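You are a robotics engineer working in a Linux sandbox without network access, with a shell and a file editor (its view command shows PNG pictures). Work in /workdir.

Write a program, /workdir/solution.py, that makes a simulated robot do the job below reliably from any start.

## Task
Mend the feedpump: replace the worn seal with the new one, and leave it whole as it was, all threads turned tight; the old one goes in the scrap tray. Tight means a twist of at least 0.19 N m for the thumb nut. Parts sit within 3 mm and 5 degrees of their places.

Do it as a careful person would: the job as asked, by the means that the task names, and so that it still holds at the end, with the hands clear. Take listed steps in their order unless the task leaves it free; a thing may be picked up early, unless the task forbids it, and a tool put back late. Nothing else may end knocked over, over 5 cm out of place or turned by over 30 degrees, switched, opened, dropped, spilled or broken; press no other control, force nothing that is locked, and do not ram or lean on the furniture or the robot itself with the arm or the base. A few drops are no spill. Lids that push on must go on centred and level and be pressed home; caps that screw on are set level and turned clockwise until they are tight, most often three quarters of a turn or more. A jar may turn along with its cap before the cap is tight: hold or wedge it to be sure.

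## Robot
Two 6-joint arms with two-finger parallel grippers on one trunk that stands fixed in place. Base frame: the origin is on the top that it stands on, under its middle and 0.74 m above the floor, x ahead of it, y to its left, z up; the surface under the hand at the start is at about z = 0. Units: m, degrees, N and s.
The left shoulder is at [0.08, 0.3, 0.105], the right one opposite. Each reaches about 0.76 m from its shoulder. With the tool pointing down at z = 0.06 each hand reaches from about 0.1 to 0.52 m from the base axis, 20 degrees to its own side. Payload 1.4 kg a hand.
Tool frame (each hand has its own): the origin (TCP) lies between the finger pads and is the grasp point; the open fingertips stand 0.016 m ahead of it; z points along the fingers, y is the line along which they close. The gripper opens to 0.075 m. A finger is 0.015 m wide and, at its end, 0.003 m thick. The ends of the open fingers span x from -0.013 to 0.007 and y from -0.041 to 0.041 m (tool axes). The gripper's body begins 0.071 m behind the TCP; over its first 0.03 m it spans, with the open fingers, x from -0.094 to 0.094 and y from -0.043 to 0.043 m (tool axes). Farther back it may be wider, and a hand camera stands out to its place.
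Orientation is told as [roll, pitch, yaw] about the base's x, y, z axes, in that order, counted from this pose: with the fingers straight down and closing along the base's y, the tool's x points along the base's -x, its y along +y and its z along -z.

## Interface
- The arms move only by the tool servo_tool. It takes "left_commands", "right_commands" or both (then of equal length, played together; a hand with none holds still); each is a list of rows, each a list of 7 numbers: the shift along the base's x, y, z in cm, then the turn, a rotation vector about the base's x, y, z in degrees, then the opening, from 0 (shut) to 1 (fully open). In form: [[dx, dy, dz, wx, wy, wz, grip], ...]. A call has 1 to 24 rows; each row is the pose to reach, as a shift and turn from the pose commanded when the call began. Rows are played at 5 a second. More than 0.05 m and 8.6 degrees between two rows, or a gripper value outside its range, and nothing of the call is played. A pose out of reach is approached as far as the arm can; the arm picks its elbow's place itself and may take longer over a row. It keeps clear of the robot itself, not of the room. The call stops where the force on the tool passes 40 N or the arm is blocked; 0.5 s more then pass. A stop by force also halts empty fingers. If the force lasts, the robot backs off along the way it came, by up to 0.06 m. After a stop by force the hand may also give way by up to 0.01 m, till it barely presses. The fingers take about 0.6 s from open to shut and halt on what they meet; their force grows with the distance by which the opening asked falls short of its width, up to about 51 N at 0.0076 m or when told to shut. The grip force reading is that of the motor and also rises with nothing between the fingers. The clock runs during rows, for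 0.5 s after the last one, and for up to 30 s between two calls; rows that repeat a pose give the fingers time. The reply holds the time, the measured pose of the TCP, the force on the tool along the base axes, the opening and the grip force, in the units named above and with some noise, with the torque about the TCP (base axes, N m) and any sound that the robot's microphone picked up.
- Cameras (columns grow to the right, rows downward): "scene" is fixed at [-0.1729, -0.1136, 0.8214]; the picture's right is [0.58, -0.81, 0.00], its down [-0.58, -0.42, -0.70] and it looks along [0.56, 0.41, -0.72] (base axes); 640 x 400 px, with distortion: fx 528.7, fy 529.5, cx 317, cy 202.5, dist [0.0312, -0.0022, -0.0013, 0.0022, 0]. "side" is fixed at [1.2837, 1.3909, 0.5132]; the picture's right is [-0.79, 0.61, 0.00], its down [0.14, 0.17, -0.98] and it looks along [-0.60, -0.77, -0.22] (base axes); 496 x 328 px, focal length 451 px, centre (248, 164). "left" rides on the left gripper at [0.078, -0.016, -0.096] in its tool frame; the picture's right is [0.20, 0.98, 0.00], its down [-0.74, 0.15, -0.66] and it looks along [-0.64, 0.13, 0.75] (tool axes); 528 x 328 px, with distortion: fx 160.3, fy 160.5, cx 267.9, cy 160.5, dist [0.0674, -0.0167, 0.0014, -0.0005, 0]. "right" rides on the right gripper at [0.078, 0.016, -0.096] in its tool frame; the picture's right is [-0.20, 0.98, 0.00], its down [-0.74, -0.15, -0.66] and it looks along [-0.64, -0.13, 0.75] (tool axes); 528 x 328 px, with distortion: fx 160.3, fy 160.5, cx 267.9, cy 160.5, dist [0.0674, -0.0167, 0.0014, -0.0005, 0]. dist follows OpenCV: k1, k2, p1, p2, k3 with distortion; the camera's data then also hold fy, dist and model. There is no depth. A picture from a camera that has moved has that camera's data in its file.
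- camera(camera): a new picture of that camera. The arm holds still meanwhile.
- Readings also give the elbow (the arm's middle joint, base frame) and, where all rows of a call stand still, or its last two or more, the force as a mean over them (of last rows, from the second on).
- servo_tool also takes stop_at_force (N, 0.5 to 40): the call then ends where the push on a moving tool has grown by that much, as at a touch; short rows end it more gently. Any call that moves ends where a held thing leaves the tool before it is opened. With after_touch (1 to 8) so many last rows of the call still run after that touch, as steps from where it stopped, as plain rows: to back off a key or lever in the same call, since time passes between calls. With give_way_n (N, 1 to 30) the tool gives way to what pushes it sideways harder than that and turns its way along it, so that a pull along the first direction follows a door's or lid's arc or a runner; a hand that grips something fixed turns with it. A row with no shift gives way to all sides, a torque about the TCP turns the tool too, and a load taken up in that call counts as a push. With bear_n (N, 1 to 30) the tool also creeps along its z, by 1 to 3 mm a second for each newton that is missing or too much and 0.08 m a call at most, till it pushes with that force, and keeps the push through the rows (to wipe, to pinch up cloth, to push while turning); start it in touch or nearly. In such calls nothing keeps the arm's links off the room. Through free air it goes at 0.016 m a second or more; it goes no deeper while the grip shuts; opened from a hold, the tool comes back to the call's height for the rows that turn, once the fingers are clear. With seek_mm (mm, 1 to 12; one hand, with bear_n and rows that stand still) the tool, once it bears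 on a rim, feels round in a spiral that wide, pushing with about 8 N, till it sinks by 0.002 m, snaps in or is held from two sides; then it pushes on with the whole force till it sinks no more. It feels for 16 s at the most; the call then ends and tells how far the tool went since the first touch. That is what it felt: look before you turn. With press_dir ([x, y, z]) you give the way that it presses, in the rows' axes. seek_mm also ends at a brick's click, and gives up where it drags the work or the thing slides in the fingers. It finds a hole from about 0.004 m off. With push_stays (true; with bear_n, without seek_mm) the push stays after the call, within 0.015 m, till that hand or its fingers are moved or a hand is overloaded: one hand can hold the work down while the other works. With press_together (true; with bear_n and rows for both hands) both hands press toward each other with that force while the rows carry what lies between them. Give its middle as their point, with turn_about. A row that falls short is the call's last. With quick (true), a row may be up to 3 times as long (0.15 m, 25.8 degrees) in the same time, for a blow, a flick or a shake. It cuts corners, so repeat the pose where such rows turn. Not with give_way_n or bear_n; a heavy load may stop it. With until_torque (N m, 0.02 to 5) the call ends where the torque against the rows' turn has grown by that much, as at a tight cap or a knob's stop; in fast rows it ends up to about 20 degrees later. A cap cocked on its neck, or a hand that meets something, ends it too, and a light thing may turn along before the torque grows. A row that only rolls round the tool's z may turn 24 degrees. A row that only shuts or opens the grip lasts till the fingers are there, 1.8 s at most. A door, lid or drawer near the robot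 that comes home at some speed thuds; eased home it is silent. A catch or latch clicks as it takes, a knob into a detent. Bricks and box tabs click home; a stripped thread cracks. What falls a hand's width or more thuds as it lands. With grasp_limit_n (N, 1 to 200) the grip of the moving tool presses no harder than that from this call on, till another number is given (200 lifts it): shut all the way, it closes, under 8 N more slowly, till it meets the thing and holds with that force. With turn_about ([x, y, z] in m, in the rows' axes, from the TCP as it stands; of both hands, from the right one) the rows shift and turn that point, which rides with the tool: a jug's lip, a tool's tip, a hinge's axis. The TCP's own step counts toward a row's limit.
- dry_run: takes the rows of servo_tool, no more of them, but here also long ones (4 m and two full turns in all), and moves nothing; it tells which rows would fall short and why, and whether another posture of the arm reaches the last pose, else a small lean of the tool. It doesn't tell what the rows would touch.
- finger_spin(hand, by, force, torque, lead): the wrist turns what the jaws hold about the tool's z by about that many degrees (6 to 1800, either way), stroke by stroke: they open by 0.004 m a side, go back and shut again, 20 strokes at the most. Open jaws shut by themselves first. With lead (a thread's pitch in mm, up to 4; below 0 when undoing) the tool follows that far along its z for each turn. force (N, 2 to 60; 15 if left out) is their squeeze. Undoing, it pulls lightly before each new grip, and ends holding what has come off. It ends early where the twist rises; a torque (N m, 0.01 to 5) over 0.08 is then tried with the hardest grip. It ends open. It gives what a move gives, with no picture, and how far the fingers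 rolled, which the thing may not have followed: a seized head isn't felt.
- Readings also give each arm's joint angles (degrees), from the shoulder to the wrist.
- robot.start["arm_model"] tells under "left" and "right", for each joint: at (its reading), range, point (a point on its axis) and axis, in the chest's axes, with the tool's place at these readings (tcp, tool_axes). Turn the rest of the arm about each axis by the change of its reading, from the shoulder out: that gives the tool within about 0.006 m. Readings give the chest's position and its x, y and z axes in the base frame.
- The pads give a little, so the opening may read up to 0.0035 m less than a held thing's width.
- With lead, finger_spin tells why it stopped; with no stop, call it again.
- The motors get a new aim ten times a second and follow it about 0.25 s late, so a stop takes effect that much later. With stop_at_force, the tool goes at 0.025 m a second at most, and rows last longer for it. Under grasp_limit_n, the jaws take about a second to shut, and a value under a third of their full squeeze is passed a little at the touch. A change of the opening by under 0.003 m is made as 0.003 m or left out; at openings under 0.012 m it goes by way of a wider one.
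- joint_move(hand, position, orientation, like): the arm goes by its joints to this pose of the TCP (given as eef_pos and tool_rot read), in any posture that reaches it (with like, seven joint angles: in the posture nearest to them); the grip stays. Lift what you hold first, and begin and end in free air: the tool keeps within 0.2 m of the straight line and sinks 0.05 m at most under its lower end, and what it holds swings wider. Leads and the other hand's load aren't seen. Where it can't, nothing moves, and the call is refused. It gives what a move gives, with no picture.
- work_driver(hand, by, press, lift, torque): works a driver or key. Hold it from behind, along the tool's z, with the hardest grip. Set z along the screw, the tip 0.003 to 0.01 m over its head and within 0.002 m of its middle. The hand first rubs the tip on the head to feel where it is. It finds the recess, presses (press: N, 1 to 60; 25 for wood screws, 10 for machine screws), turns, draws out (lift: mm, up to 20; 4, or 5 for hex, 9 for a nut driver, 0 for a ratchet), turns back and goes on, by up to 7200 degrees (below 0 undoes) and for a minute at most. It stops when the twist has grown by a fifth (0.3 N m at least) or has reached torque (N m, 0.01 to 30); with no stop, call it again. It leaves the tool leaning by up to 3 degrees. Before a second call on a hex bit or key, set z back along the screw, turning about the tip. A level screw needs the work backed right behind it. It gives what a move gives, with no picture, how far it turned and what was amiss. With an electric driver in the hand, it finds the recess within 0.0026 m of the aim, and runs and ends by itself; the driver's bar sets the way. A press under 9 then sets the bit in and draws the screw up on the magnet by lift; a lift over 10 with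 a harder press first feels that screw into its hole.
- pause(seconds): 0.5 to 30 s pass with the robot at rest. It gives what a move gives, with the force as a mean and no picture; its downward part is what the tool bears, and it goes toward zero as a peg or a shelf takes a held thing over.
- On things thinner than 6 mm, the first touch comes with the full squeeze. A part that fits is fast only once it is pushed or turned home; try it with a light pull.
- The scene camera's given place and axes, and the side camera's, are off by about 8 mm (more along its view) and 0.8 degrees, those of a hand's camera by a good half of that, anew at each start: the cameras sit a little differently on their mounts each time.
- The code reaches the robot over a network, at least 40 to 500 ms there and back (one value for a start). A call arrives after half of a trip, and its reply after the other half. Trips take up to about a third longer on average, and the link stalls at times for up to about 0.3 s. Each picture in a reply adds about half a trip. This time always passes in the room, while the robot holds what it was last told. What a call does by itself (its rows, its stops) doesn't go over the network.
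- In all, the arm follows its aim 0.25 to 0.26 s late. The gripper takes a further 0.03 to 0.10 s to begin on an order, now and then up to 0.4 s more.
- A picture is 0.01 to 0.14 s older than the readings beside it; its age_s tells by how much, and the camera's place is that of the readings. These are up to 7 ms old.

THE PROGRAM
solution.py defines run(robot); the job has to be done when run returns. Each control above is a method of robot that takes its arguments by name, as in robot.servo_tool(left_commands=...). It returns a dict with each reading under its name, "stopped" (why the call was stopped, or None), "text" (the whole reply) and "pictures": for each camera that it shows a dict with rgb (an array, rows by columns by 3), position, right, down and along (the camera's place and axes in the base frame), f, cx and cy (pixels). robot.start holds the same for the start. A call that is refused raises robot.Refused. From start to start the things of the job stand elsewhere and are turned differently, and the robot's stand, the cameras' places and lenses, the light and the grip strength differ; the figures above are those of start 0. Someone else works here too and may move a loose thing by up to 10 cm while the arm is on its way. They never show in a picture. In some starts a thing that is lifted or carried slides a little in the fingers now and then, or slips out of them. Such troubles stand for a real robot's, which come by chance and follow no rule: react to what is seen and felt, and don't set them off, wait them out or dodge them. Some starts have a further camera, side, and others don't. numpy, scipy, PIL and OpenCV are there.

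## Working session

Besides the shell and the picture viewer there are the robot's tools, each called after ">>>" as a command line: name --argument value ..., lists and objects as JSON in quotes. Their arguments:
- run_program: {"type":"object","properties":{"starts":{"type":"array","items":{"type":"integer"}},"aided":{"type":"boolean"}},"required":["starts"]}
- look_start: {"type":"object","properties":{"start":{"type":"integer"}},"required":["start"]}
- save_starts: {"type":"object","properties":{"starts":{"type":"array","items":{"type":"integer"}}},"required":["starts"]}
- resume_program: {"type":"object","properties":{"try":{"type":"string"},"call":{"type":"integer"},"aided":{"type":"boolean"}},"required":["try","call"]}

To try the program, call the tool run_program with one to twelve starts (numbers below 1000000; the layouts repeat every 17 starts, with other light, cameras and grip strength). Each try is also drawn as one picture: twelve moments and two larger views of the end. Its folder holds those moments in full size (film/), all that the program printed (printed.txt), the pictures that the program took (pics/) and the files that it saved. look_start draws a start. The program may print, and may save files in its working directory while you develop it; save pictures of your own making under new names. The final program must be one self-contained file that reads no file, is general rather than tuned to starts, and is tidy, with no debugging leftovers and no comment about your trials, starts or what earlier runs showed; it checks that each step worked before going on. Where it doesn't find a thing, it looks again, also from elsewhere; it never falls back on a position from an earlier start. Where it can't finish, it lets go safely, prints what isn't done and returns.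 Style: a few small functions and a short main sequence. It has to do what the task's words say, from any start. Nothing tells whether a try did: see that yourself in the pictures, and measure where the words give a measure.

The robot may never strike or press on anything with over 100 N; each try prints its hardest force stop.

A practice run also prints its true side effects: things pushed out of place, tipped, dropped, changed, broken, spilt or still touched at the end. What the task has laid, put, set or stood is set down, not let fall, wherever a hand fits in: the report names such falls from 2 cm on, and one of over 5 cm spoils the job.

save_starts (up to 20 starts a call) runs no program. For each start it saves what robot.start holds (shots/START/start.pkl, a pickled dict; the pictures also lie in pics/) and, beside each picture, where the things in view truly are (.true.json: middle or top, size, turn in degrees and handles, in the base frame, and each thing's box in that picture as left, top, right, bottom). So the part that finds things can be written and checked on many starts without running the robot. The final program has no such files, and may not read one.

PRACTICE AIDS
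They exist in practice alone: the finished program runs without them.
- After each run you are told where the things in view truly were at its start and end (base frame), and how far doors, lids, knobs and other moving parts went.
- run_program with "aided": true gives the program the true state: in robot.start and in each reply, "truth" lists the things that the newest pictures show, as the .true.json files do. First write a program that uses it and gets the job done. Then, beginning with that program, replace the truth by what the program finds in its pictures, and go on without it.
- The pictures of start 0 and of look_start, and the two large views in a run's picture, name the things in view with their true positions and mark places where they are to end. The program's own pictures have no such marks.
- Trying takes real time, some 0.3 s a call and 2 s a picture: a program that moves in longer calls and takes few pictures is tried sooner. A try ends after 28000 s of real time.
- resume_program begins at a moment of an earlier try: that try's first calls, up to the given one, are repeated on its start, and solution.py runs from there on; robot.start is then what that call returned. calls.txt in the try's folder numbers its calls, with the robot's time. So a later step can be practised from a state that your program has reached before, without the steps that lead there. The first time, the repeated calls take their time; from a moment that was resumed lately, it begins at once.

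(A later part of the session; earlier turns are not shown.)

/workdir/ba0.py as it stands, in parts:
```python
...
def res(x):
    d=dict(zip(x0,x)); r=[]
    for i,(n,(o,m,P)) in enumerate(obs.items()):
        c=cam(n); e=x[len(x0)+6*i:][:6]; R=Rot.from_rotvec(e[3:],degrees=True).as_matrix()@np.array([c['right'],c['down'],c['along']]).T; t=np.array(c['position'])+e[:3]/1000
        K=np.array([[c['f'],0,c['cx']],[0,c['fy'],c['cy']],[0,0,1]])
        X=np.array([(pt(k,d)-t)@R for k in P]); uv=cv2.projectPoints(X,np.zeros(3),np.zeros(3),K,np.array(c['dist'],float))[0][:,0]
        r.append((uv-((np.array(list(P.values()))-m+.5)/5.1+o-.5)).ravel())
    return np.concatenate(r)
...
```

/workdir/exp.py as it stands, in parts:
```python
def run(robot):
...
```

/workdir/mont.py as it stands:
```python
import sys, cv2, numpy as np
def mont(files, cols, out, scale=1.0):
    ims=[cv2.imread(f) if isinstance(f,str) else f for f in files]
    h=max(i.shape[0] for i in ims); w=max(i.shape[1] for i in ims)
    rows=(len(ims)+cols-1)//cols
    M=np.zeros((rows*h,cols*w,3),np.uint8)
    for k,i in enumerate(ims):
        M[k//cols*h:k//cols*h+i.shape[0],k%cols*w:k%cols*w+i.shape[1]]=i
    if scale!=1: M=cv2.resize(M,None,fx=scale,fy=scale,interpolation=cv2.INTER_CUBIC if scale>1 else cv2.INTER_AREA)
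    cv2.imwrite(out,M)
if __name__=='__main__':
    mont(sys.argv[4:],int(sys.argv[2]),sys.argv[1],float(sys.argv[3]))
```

View /workdir/tmp/a.png

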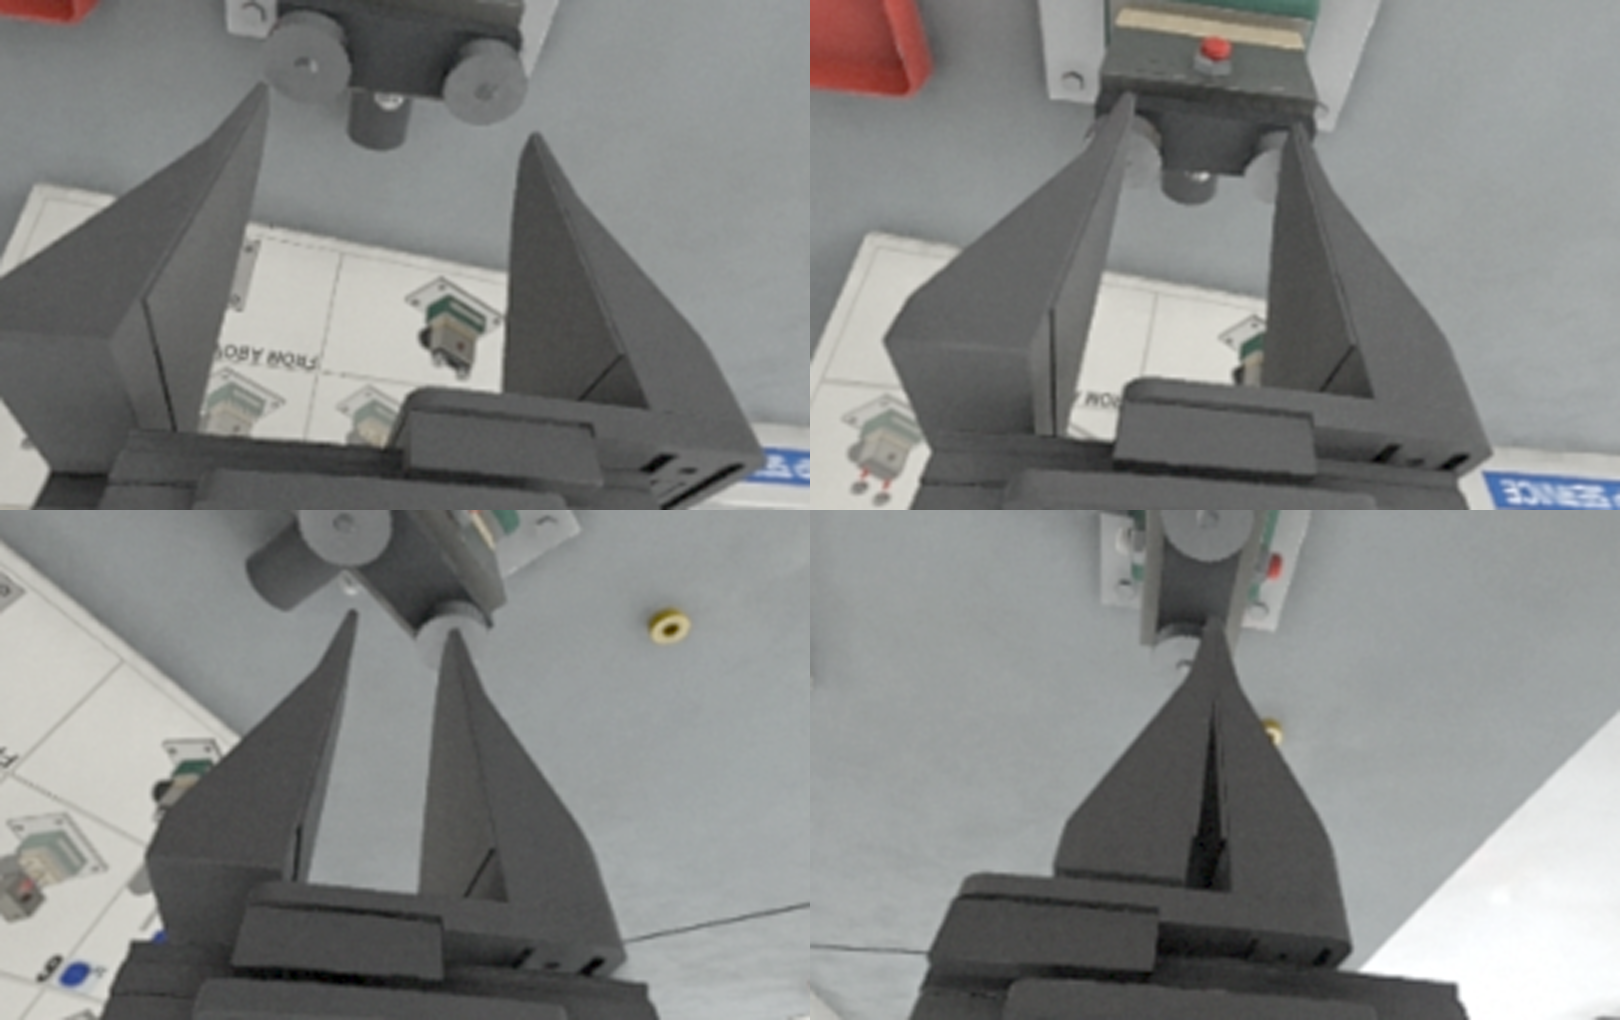

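```bash
cd /workdir; cat > v_core.py <<'EOF'
import cv2
import numpy as np
from scipy.spatial import ConvexHull
from scipy.spatial.transform import Rotation

# ---------------------------------------------------------------- geometry (mm and degrees)

X, Y, Z = np.eye(3)


def pose(shift=(0, 0, 0), turn=(0, 0, 0)):
    """A 4 x 4 pose from a shift and a rotation vector."""
    T = np.eye(4)
    T[:3, :3] = cv2.Rodrigues(np.radians(np.asarray(turn, float)))[0]
    T[:3, 3] = shift
    return T


def inv(T):
    return np.linalg.inv(T)


def carry(T, points):
    return np.asarray(points, float) @ T[:3, :3].T + T[:3, 3]


def turn_of(T):
    return Rotation.from_matrix(T[:3, :3]).as_rotvec(degrees=True)


def unit(v):
    return v / np.maximum(np.linalg.norm(v, axis=-1, keepdims=True), 1e-9)


def freedom(mm=0, deg=0, pivot=(0, 0, 0)):
    """The ways in which a pose is uncertain: one twist (shift, turn) per column."""
    shifts, turns = np.eye(3) * mm, np.eye(3) * deg
    twists = np.block([[shifts, 0 * shifts], [np.cross(pivot, np.radians(turns)), turns]]).T
    return twists[:, twists.any(axis=0)]


# ---------------------------------------------------------------- shapes

def segment(a, b, pitch=2.0):
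    """Points along a straight edge, each with the edge's direction."""
    a, b = np.asarray(a, float), np.asarray(b, float)
    n = max(1, round(np.linalg.norm(b - a) / pitch))
    return np.c_[a + np.outer((np.arange(n) + 0.5) / n, b - a), np.tile(unit(b - a), (n, 1))]


class Solid:
    """A convex body that hides what lies behind it."""

    def __init__(self, corners, colour=None):
        self.corners, self.colour = np.asarray(corners, float), colour
        self.planes = np.unique(ConvexHull(self.corners).equations.round(6), axis=0)

    def edges(self, eye):
        return np.empty((0, 6))

    def hides(self, points, eye, skin=0.3):
        normals, offsets = self.planes[:, :3].T, self.planes[:, 3] + skin
        start, end = points @ normals + offsets, eye @ normals + offsets
        crossing = start / np.where(start == end, 1e-9, start - end)
        enter = np.where(start > 0, np.where(end > 0, 2, crossing), 0).max(axis=1)
        leave = np.where((start <= 0) & (end > 0), crossing, 1).min(axis=1)
        return enter < leave


class Box(Solid):
    """An upright box with half sizes a and b, from height z0 to z1."""

    def __init__(self, a, b, z0, z1, colour=None):
        super().__init__([(x, y, z) for x in (-a, a) for y in (-b, b) for z in (z0, z1)], colour)
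        c = self.corners
        self.lines = np.vstack([segment(c[i], c[i + k]) for i in range(8) for k in (1, 2, 4) if not i & k])

    def edges(self, eye):
        return self.lines


class Round(Solid):
    """A cylinder from z0 to z1 along the z axis of the pose `at`."""

    def __init__(self, radius, z0, z1, at=np.eye(4), colour=None):
        self.radius, self.ends, self.at = radius, (z0, z1), at
        a = np.linspace(0, 2 * np.pi, int(np.clip(5 * radius, 16, 56)), endpoint=False)
        spokes = np.c_[np.cos(a), np.sin(a), 0 * a]
        rims = np.vstack([carry(at, radius * spokes + z * Z) for z in self.ends])
        self.rims = np.c_[rims, np.tile(np.cross(Z, spokes) @ at[:3, :3].T, (2, 1))]
        super().__init__(rims, colour)

    def edges(self, eye):
        x, y, _ = carry(inv(self.at), eye)
        graze = np.arccos(min(1, self.radius / max(np.hypot(x, y), 1e-9)))
        sides = [segment(*carry(self.at, [(self.radius * np.cos(a), self.radius * np.sin(a), z) for z in self.ends]), 1.5)
                 for a in np.arctan2(y, x) + np.array([graze, -graze])]
        return np.vstack([self.rims] + sides)
EOF
cat > v_view.py <<'EOF'


# ---------------------------------------------------------------- pictures

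class View:
    """One picture with its lens, and the camera's pose as the robot reads it."""

    def __init__(self, picture):
        self.rgb = np.asarray(picture["rgb"], np.float32)
        self.size = np.array(self.rgb.shape[1::-1])
        self.f = np.array([picture["f"], picture.get("fy", picture["f"])])
        self.centre = np.array([picture["cx"], picture["cy"]])
        self.dist = np.array(picture.get("dist", np.zeros(5)), float)
        self.read = pose(1000 * np.array(picture["position"]))
        self.read[:3, :3] = Rotation.from_matrix(np.array([picture[k] for k in ("right", "down", "along")]).T).as_matrix()
        self.free = np.ones(self.rgb.shape[:2], np.uint8)

    def project(self, points):
        """Pixels of points given in the camera's frame; those out of view land far outside."""
        x, y = (points[..., i] / np.maximum(points[..., 2], 1e-3) for i in (0, 1))
        k1, k2, p1, p2, k3 = self.dist
        r2 = np.minimum(x * x + y * y, 3.5)
        gain = 1 + r2 * (k1 + r2 * (k2 + r2 * k3))
        u, v = x * gain + 2 * p1 * x * y + p2 * (r2 + 2 * x * x), y * gain + 2 * p2 * x * y + p1 * (r2 + 2 * y * y)
        return np.clip(np.stack([u, v], -1) * self.f + self.centre, -9999, 9999)

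    def rays(self, pixels):
        K = np.array([[self.f[0], 0, self.centre[0]], [0, self.f[1], self.centre[1]], [0, 0, 1]])
        flat = cv2.undistortPoints(np.asarray(pixels, float).reshape(-1, 1, 2), K, self.dist)[:, 0]
        return np.c_[flat, np.ones(len(flat))]

    def shows(self, pixels, border=3):
        inside = ((pixels > border) & (pixels < self.size - 1 - border)).all(axis=-1)
        return inside & (self.look_up(self.free, pixels) > 0)

    def look_up(self, image, pixels):
        u, v = (np.clip(pixels[..., i] + 0.5, 0, self.size[i] - 1).astype(int) for i in (0, 1))
        return image[v, u]

    def edge_strength(self, pixels, normals, offsets):
        """Contrast across each edge point, at these offsets along its normal."""
        along = normals[:, ::-1] * (1, -1)
        spots = pixels[:, None] + normals[:, None] * offsets[:, None]
        step = 0
        for side in (-1, 1):
            for t in (-1, 0, 1):
                taps = (spots + (0.6 * side * normals + t * along)[:, None]).astype(np.float32)
                step = step + side * cv2.remap(self.rgb, taps, None, cv2.INTER_CUBIC, borderMode=cv2.BORDER_REPLICATE) / 3
        return np.linalg.norm(step, axis=-1) / np.sqrt(3)


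def visible_edges(view, solids, T, screens=()):
    """The edge points of solids at pose T (camera frame) that neither they nor the screens hide."""
    eye = inv(T)[:3, 3]
    edges = np.vstack([s.edges(eye) for s in solids])
    edges = edges[view.shows(view.project(carry(T, edges[:, :3])))]
    for others, at in [(solids, T), *screens]:
        local = inv(at) @ T
        for s in others:
            edges = edges[~s.hides(carry(local, edges[:, :3]), carry(local, eye))]
    return edges


def linearise(view, edges, T, ways):
    """Pixels and normals of edge points, and how the pixels move with each of the ways."""
    points = edges[:, :3]
    pixels = view.project(carry(T, points))
    along = unit(view.project(carry(T, points + 0.01 * edges[:, 3:])) - pixels)
    moves = ways[:3].T[:, None] + np.cross(np.radians(ways[3:].T)[:, None], points)
    flow = (view.project(carry(T, points + 0.01 * moves)) - pixels) / 0.01
    return pixels, along[:, ::-1] * (1, -1), flow.transpose(1, 2, 0)


def match_edges(view, pixels, normals, reach):
    """For each edge point, the offset to the likeliest edge in the picture and how clear that edge is."""
    offsets = np.arange(-2.5 * reach - 0.5, 2.5 * reach + 0.6, 0.5)
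    s = view.edge_strength(pixels, normals, offsets)
    left, middle, right = s[:, :-2], s[:, 1:-1], s[:, 2:]
    clear = np.where((middle >= left) & (middle > right), middle ** 2 / (middle ** 2 + 36), 0)
    rows = np.arange(len(s))
    best = np.argmax(clear * np.sqrt(middle) * np.exp(-0.5 * (offsets[1:-1] / reach) ** 2), axis=1)
    a, b, c = (m[rows, best] for m in (left, middle, right))
    return offsets[1:-1][best] + np.clip(0.25 * (a - c) / np.minimum(a - 2 * b + c, -1e-6), -0.25, 0.25), clear[rows, best]


def fit(view, solids, T, ways, screens=(), reaches=(2, 1.5, 1, 0.7, 0.7)):
    """Refines the pose T of solids along the given ways. Also gives the share of their edges that it found."""
    amount, start = np.zeros(ways.shape[1]), T
    for reach in reaches:
        edges = visible_edges(view, solids, T, screens)
        if len(edges) < 8:
            return start, 0.0
        pixels, normals, flow = linearise(view, edges, T, ways)
        offset, clear = match_edges(view, pixels, normals, reach)
        J, step = np.einsum("ni,nik->nk", normals, flow), 0 * amount
        for _ in range(5):
            weight = 2 * clear / (1 + ((offset - J @ step) / (0.6 * reach)) ** 2) ** 2
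            step = np.linalg.solve(J.T * weight @ J + np.eye(len(step)), J.T @ (weight * offset) - amount)
        amount += step
        T = T @ pose(*(ways @ step).reshape(2, 3))
    return T, float(np.mean(clear * (np.abs(offset - J @ step) < 0.7)))
EOF
cat > dv.py <<'EOF'
exec(open('/workdir/v_core.py').read()); exec(open('/workdir/v_view.py').read())
import pickle,glob,json
from mont import mont
np.set_printoptions(precision=2, suppress=True, linewidth=200)
def toolpose(r,h):
    T=pose(1000*np.array(r[h+'_eef_pos'])); T[:3,:3]=Rotation.from_euler('xyz',r[h+'_tool_rot'],degrees=True).as_matrix()@np.diag([-1.,1,-1]); return T
def load(run):
    L=pickle.load(open(run+'/log.pkl','rb')); out=[]
    for l in L:
        if l[0]=='pic' and l[2] in('left','right'):
            v=View(l[3]['pictures'][l[2]]); v.hand=l[2]; v.r=l[4]; v.tag=l[1]; v.truth=l[3].get('truth'); v.tool=toolpose(l[4],l[2]); v.width=1000*l[4][l[2]+'_width']; out.append(v)
    return out
def draw(v,items,s=5,box=None,half=80,g=0.7):
    pts=[v.project(carry(T,e[:,:3])) for e,T in items]
    if box is None:
        c=np.vstack(pts); c=(c.min(0)+c.max(0))/2
    else: c=np.array(box)
    o=np.clip((c-half).astype(int),0,v.size-2*half)
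    a=v.rgb[o[1]:o[1]+2*half,o[0]:o[0]+2*half,::-1]; a=(255*(a/255.)**g).astype(np.uint8)
    a=cv2.resize(a,None,fx=s,fy=s,interpolation=cv2.INTER_CUBIC)
    for p,col in zip(pts,[(0,0,255),(0,255,0),(255,0,0),(0,255,255),(255,0,255)]*3):
        for q in (p-o+.5)*s-.5: cv2.circle(a,(int(q[0]*16),int(q[1]*16)),14,col,-1,cv2.LINE_AA,4)
    return a
EOF
cat > fing0.py <<'EOF'
from dv import *
# triangulate hand-picked finger vertices from the pictures with different openings
V=load('runs/004_start1')
pts={11:((0,0),{'tipL':(266,85),'tipR':(535,131),'kL':(205,148),'kR':(582,200),'oR':(700,335),'iL':(262,145),'iR':(513,180),'eL':(198,433),'eR':(502,393),'cL':(143,298),'cR':(625,353),'bR':(762,462)}),
2:((810,0),{'tipL':(1131,91),'tipR':(1297,122),'kL':(1085,150),'kR':(1330,185),'oR':(1443,335),'oL':(910,300),'pL':(885,342),'iL':(1128,150),'iR':(1278,175),'eL':(1068,437),'eR':(1262,388),'cL':(1050,308),'cR':(1355,345),'bR':(1492,455)}),
3:((0,510),{'tipL':(355,609),'tipR':(455,628),'kL':(318,668),'kR':(483,690),'oR':(585,840),'oL':(163,815),'pL':(147,855),'eL':(308,882),'eR':(418,892),'cL':(298,825),'cR':(495,848),'bR':(627,955)}),
5:((810,510),{'kL':(1190,675),'kR':(1240,683),'oR':(1330,835),'oL':(1068,820),'pL':(1055,865),'bR':(1352,948)})}
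from scipy.optimize import least_squares
M=inv(V[11].tool)@V[11].read; print(M)
for n in ['tip','k','o','p','i','e','c','b']:
  for sides in (['L'],['R']):
    def res(x):
        r=[]
        for i,(o,P) in pts.items():
            for s in sides:
                if n+s in P:
                    p=np.array([x[0],(x[1]+V[i].width/2)*(1 if s=='R' else -1),x[2]])
                    r.append(V[i].project(carry(inv(M),p))-((np.array(P[n+s])-o+.5)/3-.5+[130,100]))
        return np.concatenate(r) if len(r)>1 else x
    s=least_squares(res,[0,0,0]); print(n,sides,s.x,np.abs(s.fun).max().round(1))
EOF
python3 fing0.py
```

```text
[[  0.2   -0.74  -0.64  77.55]
 [  0.98   0.15   0.13 -16.34]
 [  0.    -0.66   0.75 -96.41]
 [  0.     0.     0.     1.  ]]
tip ['L'] [ 3.98  5.52 21.78] 0.7
tip ['R'] [ 4.32 -2.34 21.09] 0.3
k ['L'] [  8.03  10.66 -11.99] 2.3
k ['R'] [  8.53   1.22 -11.11] 1.1
o ['L'] [  8.18  27.56 -52.16] 1.5
o ['R'] [  1.74  20.45 -42.85] 2.9
p ['L'] [  7.63  27.53 -58.8 ] 0.7
p ['R'] [0. 0. 0.] 0.0
i ['L'] [-6.65  3.65  8.83] 0.7
i ['R'] [-14.44  -2.8   19.7 ] 0.4
e ['L'] [-47.89   5.57 -43.51] 15.3
e ['R'] [-49.87  -2.06 -31.2 ] 0.5
c ['L'] [  4.54   8.36 -49.21] 0.2
c ['R'] [  5.63  -0.22 -50.01] 0.5
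b ['L'] [0. 0. 0.] 0.0
b ['R'] [  3.17  19.75 -64.67] 1.2
```

```bash
cd /workdir; cat > fing1.py <<'EOF'
from dv import *
import scipy.sparse as sp
G=[]
for i in range(17):
    s=pickle.load(open(f'shots/{i}/start.pkl','rb'))
    for h in('left','right'):
        v=View(s['pictures'][h]); v.tool=toolpose(s,h); v.width=1000*s[h+'_width']; v.hand=h; G.append([v])
for r in('004_start0','004_start1','004_start15'):
    G.append([v for v in load('runs/'+r) if v.width>10])
Ms={h:np.mean([inv(g[0].tool)@g[0].read for g in G if g[0].hand==h],axis=0) for h in('left','right')}
print(Ms, np.std([inv(g[0].tool)@g[0].read for g in G if g[0].hand=='left'],axis=0).max())
V0=np.array([[3,23,-50],[5,7,-16],[3,4,3],[1,2.5,15.],[1,0.3,16],[-8,0,15],[-15,0.3,7],[-45,2,-35]])
N=[8,8,6,1,3,4,12]
def fe(V,w):
    out=[]
    for s in(1,-1):
        P=(V+[0,w/2,0])*[1,s,1]
        for a,b,n in zip(P[:-1],P[1:],N): out.append(np.c_[a+np.outer((np.arange(n)+.5)/n,b-a),np.tile(unit(b-a),(n,1))])
    return np.vstack(out)
W=freedom(1,1,(78,0,-96))
def tipshift(v,T,V):
    e=fe(V,v.width); best=None
    px,nr,fl=linearise(v,e,T,W[:,:3]); g=cv2.GaussianBlur(v.rgb.mean(2),(0,0),1)
    sg=np.r_[np.ones(len(e)//2),-np.ones(len(e)//2)]
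    C=np.array(np.meshgrid(*[np.arange(-12,12.1,1)]*3)).reshape(3,-1).T
    u=px+np.einsum('nik,mk->mni',fl,C)
    d=(np.log(v.look_up(g,u+1.5*nr)+10)-np.log(v.look_up(g,u-1.5*nr)+10))*sg
    sc=np.tanh(3*d).sum(1); return C[np.argmax(np.abs(sc))],sc[np.argmax(np.abs(sc))]
Ts=[]
for g in G:
    v=g[0]; T=inv(inv(v.tool)@v.read); c,sc=tipshift(v,T,V0); Ts.append(c)
x=np.c_[np.array(Ts),np.zeros((len(G),3))]; V=V0.copy()
for it,reach in enumerate([2,2,1.5,1.5,1,1,1,.7,.7,.7,.7,.7]):
    n=24+6*len(G); H=np.zeros((n,n)); b=np.zeros(n); rs=[]
    for gi,g in enumerate(G):
        for v in g:
            T=inv(inv(v.tool)@v.read)@pose(*(W@x[gi]).reshape(2,3)); e=fe(V,v.width)
            px,nr,fl=linearise(v,e,T,W); off,cl=match_edges(v,px,nr,reach)
            JV=np.array([((v.project(carry(T,fe(V+0.01*np.eye(24)[k].reshape(8,3),v.width)[:,:3]))-px)*nr).sum(1)/0.01 for k in range(24)]).T
            J=np.c_[JV,np.einsum('ni,nik->nk',nr,fl)]; w=4*cl/(1+(off/(.6*reach))**2)**2
            idx=np.r_[0:24,24+6*gi:30+6*gi]; H[np.ix_(idx,idx)]+=J.T*w@J; b[idx]+=J.T@(w*off); rs.append(np.median(abs(off)))
    pr=np.r_[np.full(24,1/4.),np.tile([1/9]*3+[1/.3**2]*3,len(G))]; pr[14]=1e4
    H+=np.diag(pr); b-=pr*np.r_[(V-V0).ravel(),x.ravel()]
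    d=np.linalg.solve(H,b); V+=d[:24].reshape(8,3); x+=d[24:].reshape(-1,6)
print(V); print(np.mean(rs)); print(x.mean(0),x.std(0)); print(x[[0,2,31,34,35,36]]); print(np.linalg.norm(x[:,:3],axis=1))
ims=[]
for gi,k in[(0,0),(5,0),(35,3),(36,2)]:
    v=G[gi][k]; ims.append(draw(v,[(fe(V,v.width),inv(inv(v.tool)@v.read)@pose(*(W@x[gi]).reshape(2,3)))],s=4,half=85))
mont(ims,2,'tmp/a.png')
EOF
python3 fing1.py
```

```text
{'left': array([[  0.2 ,  -0.74,  -0.64,  78.09],
       [  0.98,   0.15,   0.13, -16.11],
       [  0.  ,  -0.66,   0.75, -96.5 ],
       [  0.  ,   0.  ,   0.  ,   1.  ]]), 'right': array([[ -0.2 ,  -0.74,  -0.64,  77.89],
       [  0.98,  -0.15,  -0.13,  16.23],
       [  0.  ,  -0.66,   0.75, -96.34],
       [  0.  ,   0.  ,   0.  ,   1.  ]])} 0.7340010998126194
[[  5.49  23.24 -49.9 ]
 [  5.4    7.42 -11.72]
 [  5.23   4.72   4.21]
 [  5.22   2.28  17.04]
 [  3.19   0.18  16.  ]
 [ -5.87   0.21  16.03]
 [-16.79  -0.     3.45]
 [-48.33   2.02 -32.03]]
0.3373368924725766
[ 0.52 -0.88  0.91  0.07  0.02  0.06] [3.84 2.54 3.97 0.22 0.19 0.15]
[[-3.02  2.51 -1.55  0.22 -0.38 -0.15]
 [-0.13 -4.33  3.72  0.08  0.18  0.16]
 [ 7.04 -4.31 -2.39 -0.27 -0.11  0.26]
 [-2.23  3.92 -1.46  0.59 -0.58  0.41]
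 [-0.62 -4.6   4.01 -0.09  0.28 -0.15]
 [ 7.24 -4.06 -2.13 -0.23 -0.27  0.31]]
[ 4.22  2.59  5.71 10.41  7.55  6.19  9.35  2.72  4.6   1.27  3.4   5.49  6.39  5.74  5.88  8.7   9.51  5.27  4.91  6.9   4.38  5.75  4.65  4.6   6.19  3.06  3.55  5.24  3.69 11.84  3.72  8.6   5.34
  7.6   4.74  6.14  8.56]
```

View /workdir/tmp/a.png

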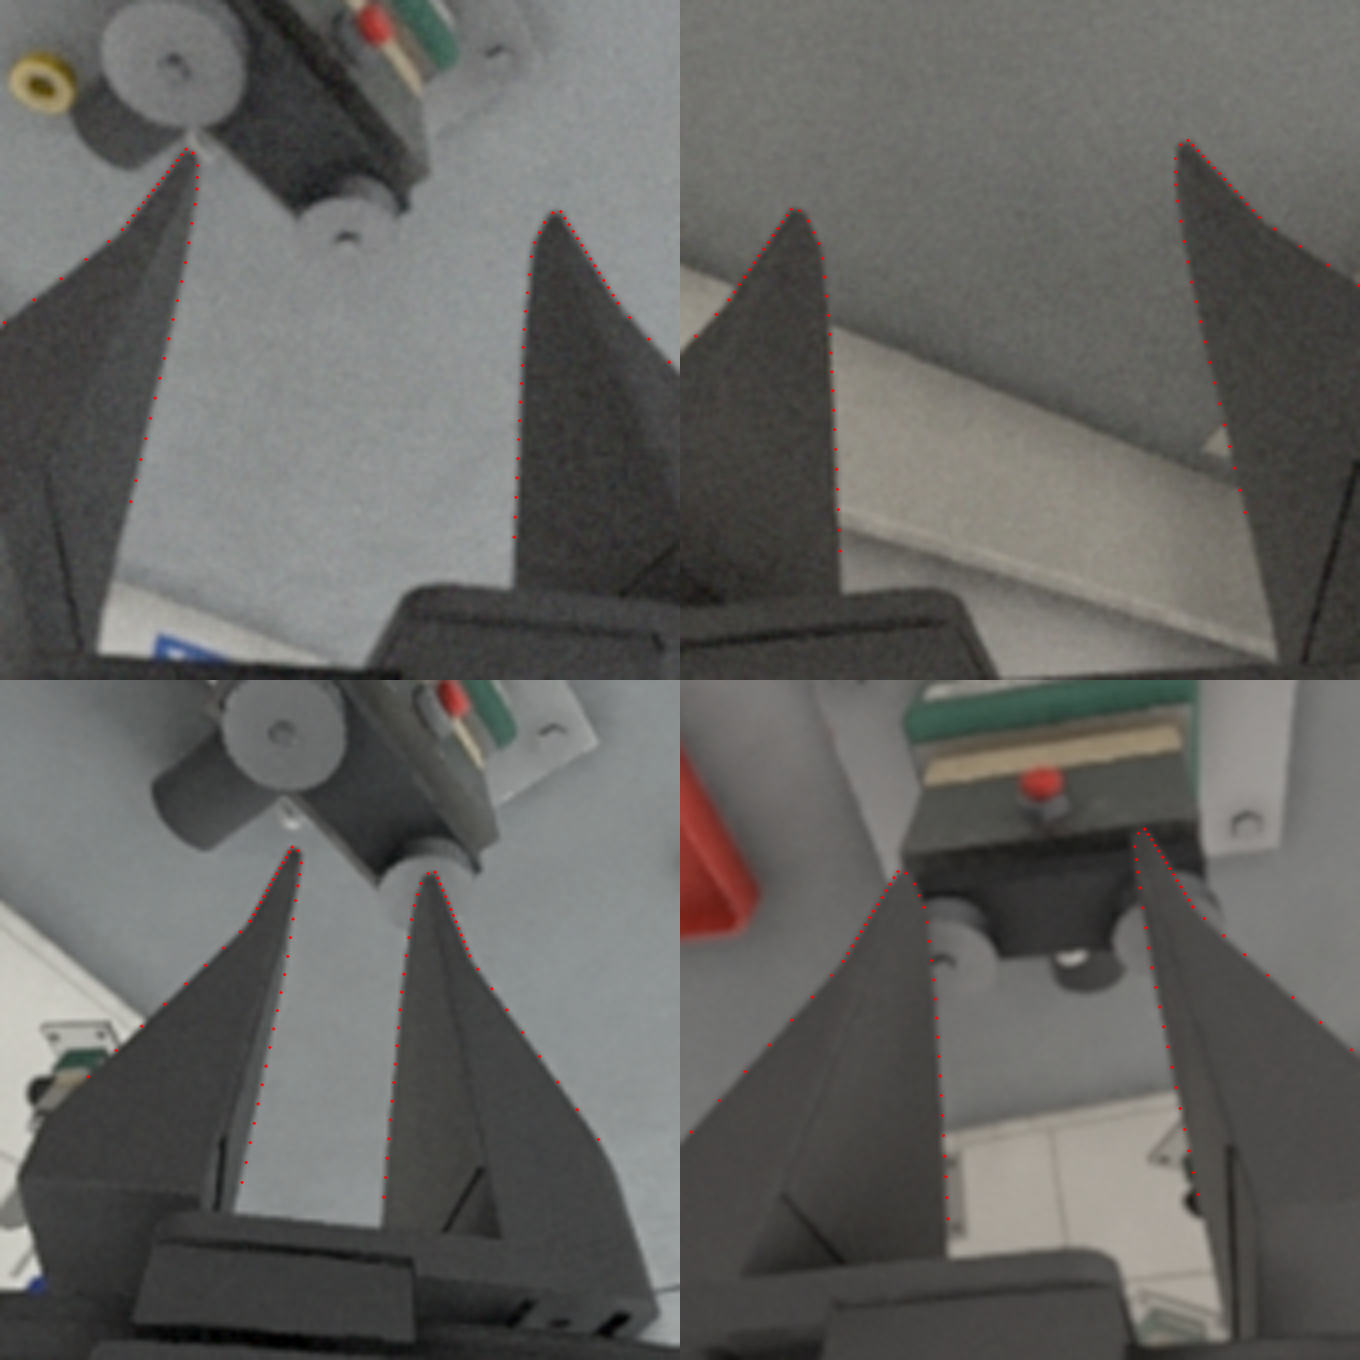

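```bash
cd /workdir; cat >> v_view.py <<'EOF'


def colour_maps(rgb):
    """How much each pixel looks like each of the colours of the job, from 0 to 1."""
    logs = np.log(cv2.GaussianBlur(rgb, (0, 0), 0.7) + 12)
    warm, lush = logs[..., 0] - logs[..., 2], logs[..., 1] - logs[..., 0]
    warm, lush = warm - np.median(warm), lush - np.median(lush)

    def above(value, low, high):
        return np.clip((value - low) / (high - low), 0, 1)
    return {"green": above(lush, 0.12, 0.35) * above(warm + lush, -0.08, 0.02),
            "red": above(-lush, 0.45, 0.8),
            "tan": above(warm, 0.12, 0.28) * above(-warm, -0.75, -0.6) * above(lush, -0.35, -0.25),
            "yellow": above(warm + lush, 0.3, 0.55) * above(lush, -0.42, -0.32),
            "blue": above(-warm - lush, 0.3, 0.6)}


def edge_maps(rgb):
    """Edge clarity for eight directions of the normal."""
    smooth = cv2.GaussianBlur(rgb, (0, 0), 0.7)
    gx, gy = (cv2.Sobel(smooth, -1, dx, 1 - dx) / 8 for dx in (1, 0))
    maps = np.array([np.linalg.norm(gx * np.cos(a) + gy * np.sin(a), axis=-1) for a in np.arange(8) * np.pi / 8])
    return ((maps - 0.8 * maps.mean(axis=0)) / (maps.max(axis=0) + 8)).astype(np.float32)


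def visible_paint(view, solids, T, screens, rng):
    """Points on the visible faces of the coloured solids, by colour."""
    eye, paint = inv(T)[:3, 3], {}
    for solid in solids:
        if solid.colour:
            points = solid.surface(rng)
            points = points[view.shows(view.project(carry(T, points)))]
            paint[solid.colour] = unhidden(points, solids, T, screens)[:80]
    return {colour: points for colour, points in paint.items() if len(points) > 3}


def search(view, solids, T, ways, screens=(), blurs=(3, 1.5, 0.8), tries=2500):
    """Finds the pose of solids near T, from coarse to fine, by their edges and colours. Also gives its score."""
    rng, n = np.random.default_rng(0), ways.shape[1]
    amount, spread, score = np.zeros(n), np.eye(n), 0.0
    for blur in blurs:
        edges = visible_edges(view, solids, T, screens)
        if len(edges) < 8:
            return T, 0.0
        edges = edges[rng.permutation(len(edges))[:200]]
        lines, colours = view.maps(blur)
        pixels, normals, flow = linearise(view, edges, T, ways)
        bins = np.round(np.arctan2(normals[:, 1], normals[:, 0]) * 8 / np.pi).astype(int) % 8
        paint = [(colours[colour], linearise(view, np.c_[points, points], T, ways))
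                 for colour, points in visible_paint(view, solids, T, screens, rng).items()]
        step = np.zeros(n)
        for _ in range(3):
            steps = np.vstack([step, step + rng.standard_normal((tries, n)) @ spread.T])
            scores = view.look_up(lines, pixels + np.einsum("nik,mk->mni", flow, steps), bins).mean(axis=1) * (1 + blur)
            for image, (spots, _, moves) in paint:
                scores += 0.5 * view.look_up(image, spots + np.einsum("nik,mk->mni", moves, steps)).mean(axis=1) / len(paint)
            scores -= 0.004 * ((amount + steps) ** 2).sum(axis=1)
            step, score = steps[np.argmax(scores)], scores.max()
            spread = np.linalg.cholesky(np.cov(steps[np.argsort(-scores)[:tries // 40]].T).reshape(n, n) + 1e-4 * np.eye(n))
        amount += step
        T = T @ pose(*(ways @ step).reshape(2, 3))
        spread = 1.5 * spread + 0.1 * np.eye(n)
    return T, float(score)
EOF
python3 - <<'EOF'
s=open('v_view.py').read()
s=s.replace('''    def look_up(self, image, pixels):
        u, v = (np.clip(pixels[..., i] + 0.5, 0, self.size[i] - 1).astype(int) for i in (0, 1))
        return image[v, u]
''','''    def look_up(self, image, pixels, *layer):
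        u, v = (np.clip(pixels[..., i] + 0.5, 0, self.size[i] - 1).astype(int) for i in (0, 1))
        return image[(*layer, v, u)]

    def maps(self, blur):
        """The edge maps and colour maps of the picture, blurred."""
        if blur not in self.cache:
            if 0 not in self.cache:
                self.cache[0] = edge_maps(self.rgb), colour_maps(self.rgb)
            lines, colours = self.cache[0]
            if blur:
                self.cache[blur] = (np.array([cv2.GaussianBlur(m, (0, 0), blur) for m in lines]),
                                    {name: cv2.GaussianBlur(m, (0, 0), blur) for name, m in colours.items()})
        return self.cache[blur]
''').replace('''        self.free = np.ones(self.rgb.shape[:2], np.uint8)
''','''        self.free = np.ones(self.rgb.shape[:2], np.uint8)
        self.cache = {}
''').replace('''def visible_edges(view, solids, T, screens=()):
    """The edge points of solids at pose T (camera frame) that neither they nor the screens hide."""
    eye = inv(T)[:3, 3]
    edges = np.vstack([s.edges(eye) for s in solids])
    edges = edges[view.shows(view.project(carry(T, edges[:, :3])))]
    for others, at in [(solids, T), *screens]:
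        local = inv(at) @ T
        for s in others:
            edges = edges[~s.hides(carry(local, edges[:, :3]), carry(local, eye))]
    return edges
''','''def unhidden(view, points, solids, T, screens):
    """Those points on solids at pose T (camera frame) that neither they nor the screens hide."""
    points = points[view.shows(view.project(carry(T, points[:, :3])))]
    for others, at in [(solids, T), *screens]:
        for solid in others:
            points = points[~solid.hides(carry(inv(at) @ T, points[:, :3]), inv(at)[:3, 3])]
    return points


def visible_edges(view, solids, T, screens=()):
    return unhidden(view, np.vstack([solid.edges(inv(T)[:3, 3]) for solid in solids]), solids, T, screens)
''').replace('''    eye, paint = inv(T)[:3, 3], {}
    for solid in solids:
        if solid.colour:
            points = solid.surface(rng)
            points = points[view.shows(view.project(carry(T, points)))]
            paint[solid.colour] = unhidden(points, solids, T, screens)[:80]
''','''    paint = {solid.colour: unhidden(view, solid.surface(rng), solids, T, screens)[:80] for solid in solids if solid.colour}
''')
open('v_view.py','w').write(s)
s=open('v_core.py').read()
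s=s.replace('''    def hides(self''','''    def surface(self, rng, n=600):
        middle = self.corners.mean(axis=0)
        rays = rng.standard_normal((n, 3)) * np.ptp(self.corners, axis=0)
        depth = -(self.planes[:, :3] @ middle + self.planes[:, 3])
        return middle + rays / (rays @ self.planes[:, :3].T / depth).max(axis=1)[:, None]

    def hides(self''')
open('v_core.py','w').write(s)
EOF
cat > v_grip.py <<'EOF'


FINGER_OUTLINE = np.array([[5.5, 23.2, -49.9], [5.4, 7.4, -11.7], [5.2, 4.7, 4.2], [5.2, 2.3, 17], [3.2, 0.2, 16],
                           [-5.9, 0.2, 16], [-16.8, 0, 3.5], [-48.3, 2, -32]])
FINGER_PARTS = ([[5.3, 0, 16.5], [5.3, 2.5, 16.5], [-6, 0, 16.5], [-6, 2.5, 16.5], [5.4, 0, -12], [5.4, 7.6, -12], [-31, 0, -12], [-31, 7.6, -12]],
                [[5.4, 0, -12], [5.4, 7.6, -12], [-31, 0, -12], [-31, 7.6, -12], [7, 0, -70], [7, 32, -70], [-65, 0, -55], [-65, 26, -55]])


def gripper(width):
    """The gripper's solids in the tool's frame, at this opening."""
    fingers = [Solid((np.array(part) + Y * width / 2) * (1, side, 1)) for part in FINGER_PARTS for side in (1, -1)]
    return fingers + [Solid([(x, y, z) for x in (-90, 12) for y in (-65, 65) for z in (-140, -60)])]


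class FingerOutline(Solid):
    def __init__(self, width):
        self.colour = None
        self.lines = np.vstack([segment(a, b, 3) for side in (1, -1) for line in [(FINGER_OUTLINE + Y * width / 2) * (1, side, 1)]
                                for a, b in zip(line, line[1:])])

    def edges(self, eye):
        return self.lines

    def hides(self, points, eye):
        return np.zeros(len(points), bool)
EOF
sed -i "1s|.*|for _f in ('v_core','v_view','v_grip'): exec(open('/workdir/'+_f+'.py').read())|" dv.py
cat >> dv.py <<'EOF'
def mount(V):
    out=[]
    for v in V:
        if v.width>60:
            M=inv(v.tool)@v.read; W=freedom(4,0.3,M[:3,3]); F=[FingerOutline(v.width)]
            T,s=search(v,F,inv(M),W); T,q=fit(v,F,T,W); out.append(inv(T))
    a=np.array(out); M=pose(np.median(a[:,:3,3],axis=0)); M[:3,:3]=Rotation.from_matrix(a[:,:3,:3]).mean().as_matrix()
    return M,a
def pumppose(truth):
    t=[t for t in truth if t['name']=='wash block'][0]
    return pose((t['centre'][0]*1000,t['centre'][1]*1000,0),(0,0,t['yaw']))
EOF
cat > ba1.py <<'EOF'
from dv import *
import time
d0=dict(Px=85,Py=55,Pz=6,Gx=48,Gy=33,Gz=36,Dx=43,Dy=25,Dz=46,Wx=39,Wy=20,Wz=62,Hx=39,Hy=20,Hz=102,Bx=39,By=13,Bz=111,Nx=28,Nr=13,Nz=124,Nb=111.5,Mr=17,Mz=24,My=100,Mx=0)
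def model(d):
    g=lambda *k:[d[i] for i in k]
    return [Box(*g('Px','Py'),0,d['Pz']),Box(*g('Gx','Gy','Pz','Gz'),'green'),Box(*g('Dx','Dy','Gz','Dz')),Box(*g('Wx','Wy','Dz','Wz'),'tan'),Box(*g('Hx','Hy','Wz','Hz')),Box(*g('Bx','By','Hz','Bz')),
      *[Round(d['Nr'],d['Nb'],d['Nz'],pose((s*d['Nx'],0,0))) for s in(1,-1)],Round(d['Mr'],33,d['My'],pose((d['Mx'],0,d['Mz']),(-90,0,0))),Solid([(x,y,z) for x in(-6,6) for y in(-31,31) for z in(86,98)])]
if __name__=='__main__':
    S=model(d0); ims=[]; out=[]
    for run in('003_start9','004_start0','004_start1','004_start15'):
        V=load('runs/'+run)[:12 if run[2]=='3' else 99]; M,a=mount(V); print(run,M[:3,3],a[:,:3,3].std(0))
        P=pumppose(sum([v.truth for v in V],[]))
        for v in V:
            t=time.time(); T=inv(v.tool@M)@P; sc=[(gripper(v.width),inv(M))]
            W=freedom(5,3,inv(T)[:3,3]); T1,s=search(v,S,T,W,sc); T2,q=fit(v,S,T1,W,sc)
            E=P@inv(T2)@inv(M); print('%.2f %.2f'%(s,q),E[:3,3]-v.tool[:3,3],turn_of(E@inv(v.tool)),'%.2f'%(time.time()-t)) if run[-1] in '0' else 0
            v.cache={}; out.append((run,v,M,P,T2))
            if len(out)%10==2: ims.append(draw(v,[(visible_edges(v,S,T2,sc),T2)],s=3.8,half=80))
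    pickle.dump(out,open('tmp/ba1.pkl','wb')); mont(ims,3,'tmp/a.png')
EOF
python3 ba1.py
```

```text
003_start9 [ 80.05 -17.16 -92.18] [0.08 0.17 0.08]
004_start0 [ 81.43 -17.71 -94.65] [0.07 0.08 0.13]
0.64 0.53 [-1.76 -0.64  6.82] [ 1.72 -3.46 -1.3 ] 0.18
0.65 0.50 [-1.08 -0.55  4.36] [ 1.49 -3.28 -1.43] 0.14
0.71 0.52 [-0.34 -1.9   3.24] [ 1.93 -2.9  -1.9 ] 0.18
0.65 0.54 [-2.66 -0.13  2.47] [ 1.47 -3.24 -2.02] 0.18
0.60 0.40 [0.22 3.41 4.78] [-0.21 -1.43 -1.14] 0.17
0.60 0.40 [0.82 2.82 2.07] [ 0.1  -0.91 -0.91] 0.18
0.66 0.39 [1.21 2.6  2.67] [-0.04 -0.4  -1.57] 0.13
0.62 0.52 [-2.82 -0.32  2.24] [ 1.34 -2.92 -1.92] 0.13
0.62 0.46 [-1.52 -0.24  2.79] [ 0.5  -2.06 -1.89] 0.13
0.59 0.50 [-2.67 -0.75  2.23] [ 1.47 -2.99 -1.66] 0.13
0.59 0.50 [-2.34  1.1   2.56] [ 1.65 -3.17 -1.74] 0.14
0.67 0.37 [ 5.24 -3.75  2.72] [ 3.65 -0.12 -2.08] 0.14
0.69 0.55 [-0.92 -0.05  4.32] [ 2.12 -3.2  -2.04] 0.13
0.70 0.58 [-1.15  0.7   3.84] [ 1.94 -3.23 -1.95] 0.12
0.65 0.43 [-0.03  0.83  2.9 ] [ 1.7  -3.19 -1.62] 0.12
0.68 0.48 [0.2  0.42 7.58] [ 3.9  -1.6  -2.04] 0.13
004_start1 [  77.7   -12.27 -100.01] [0.09 0.12 0.13]
004_start15 [ 70.21  19.31 -93.85] [0.08 0.11 0.09]
```

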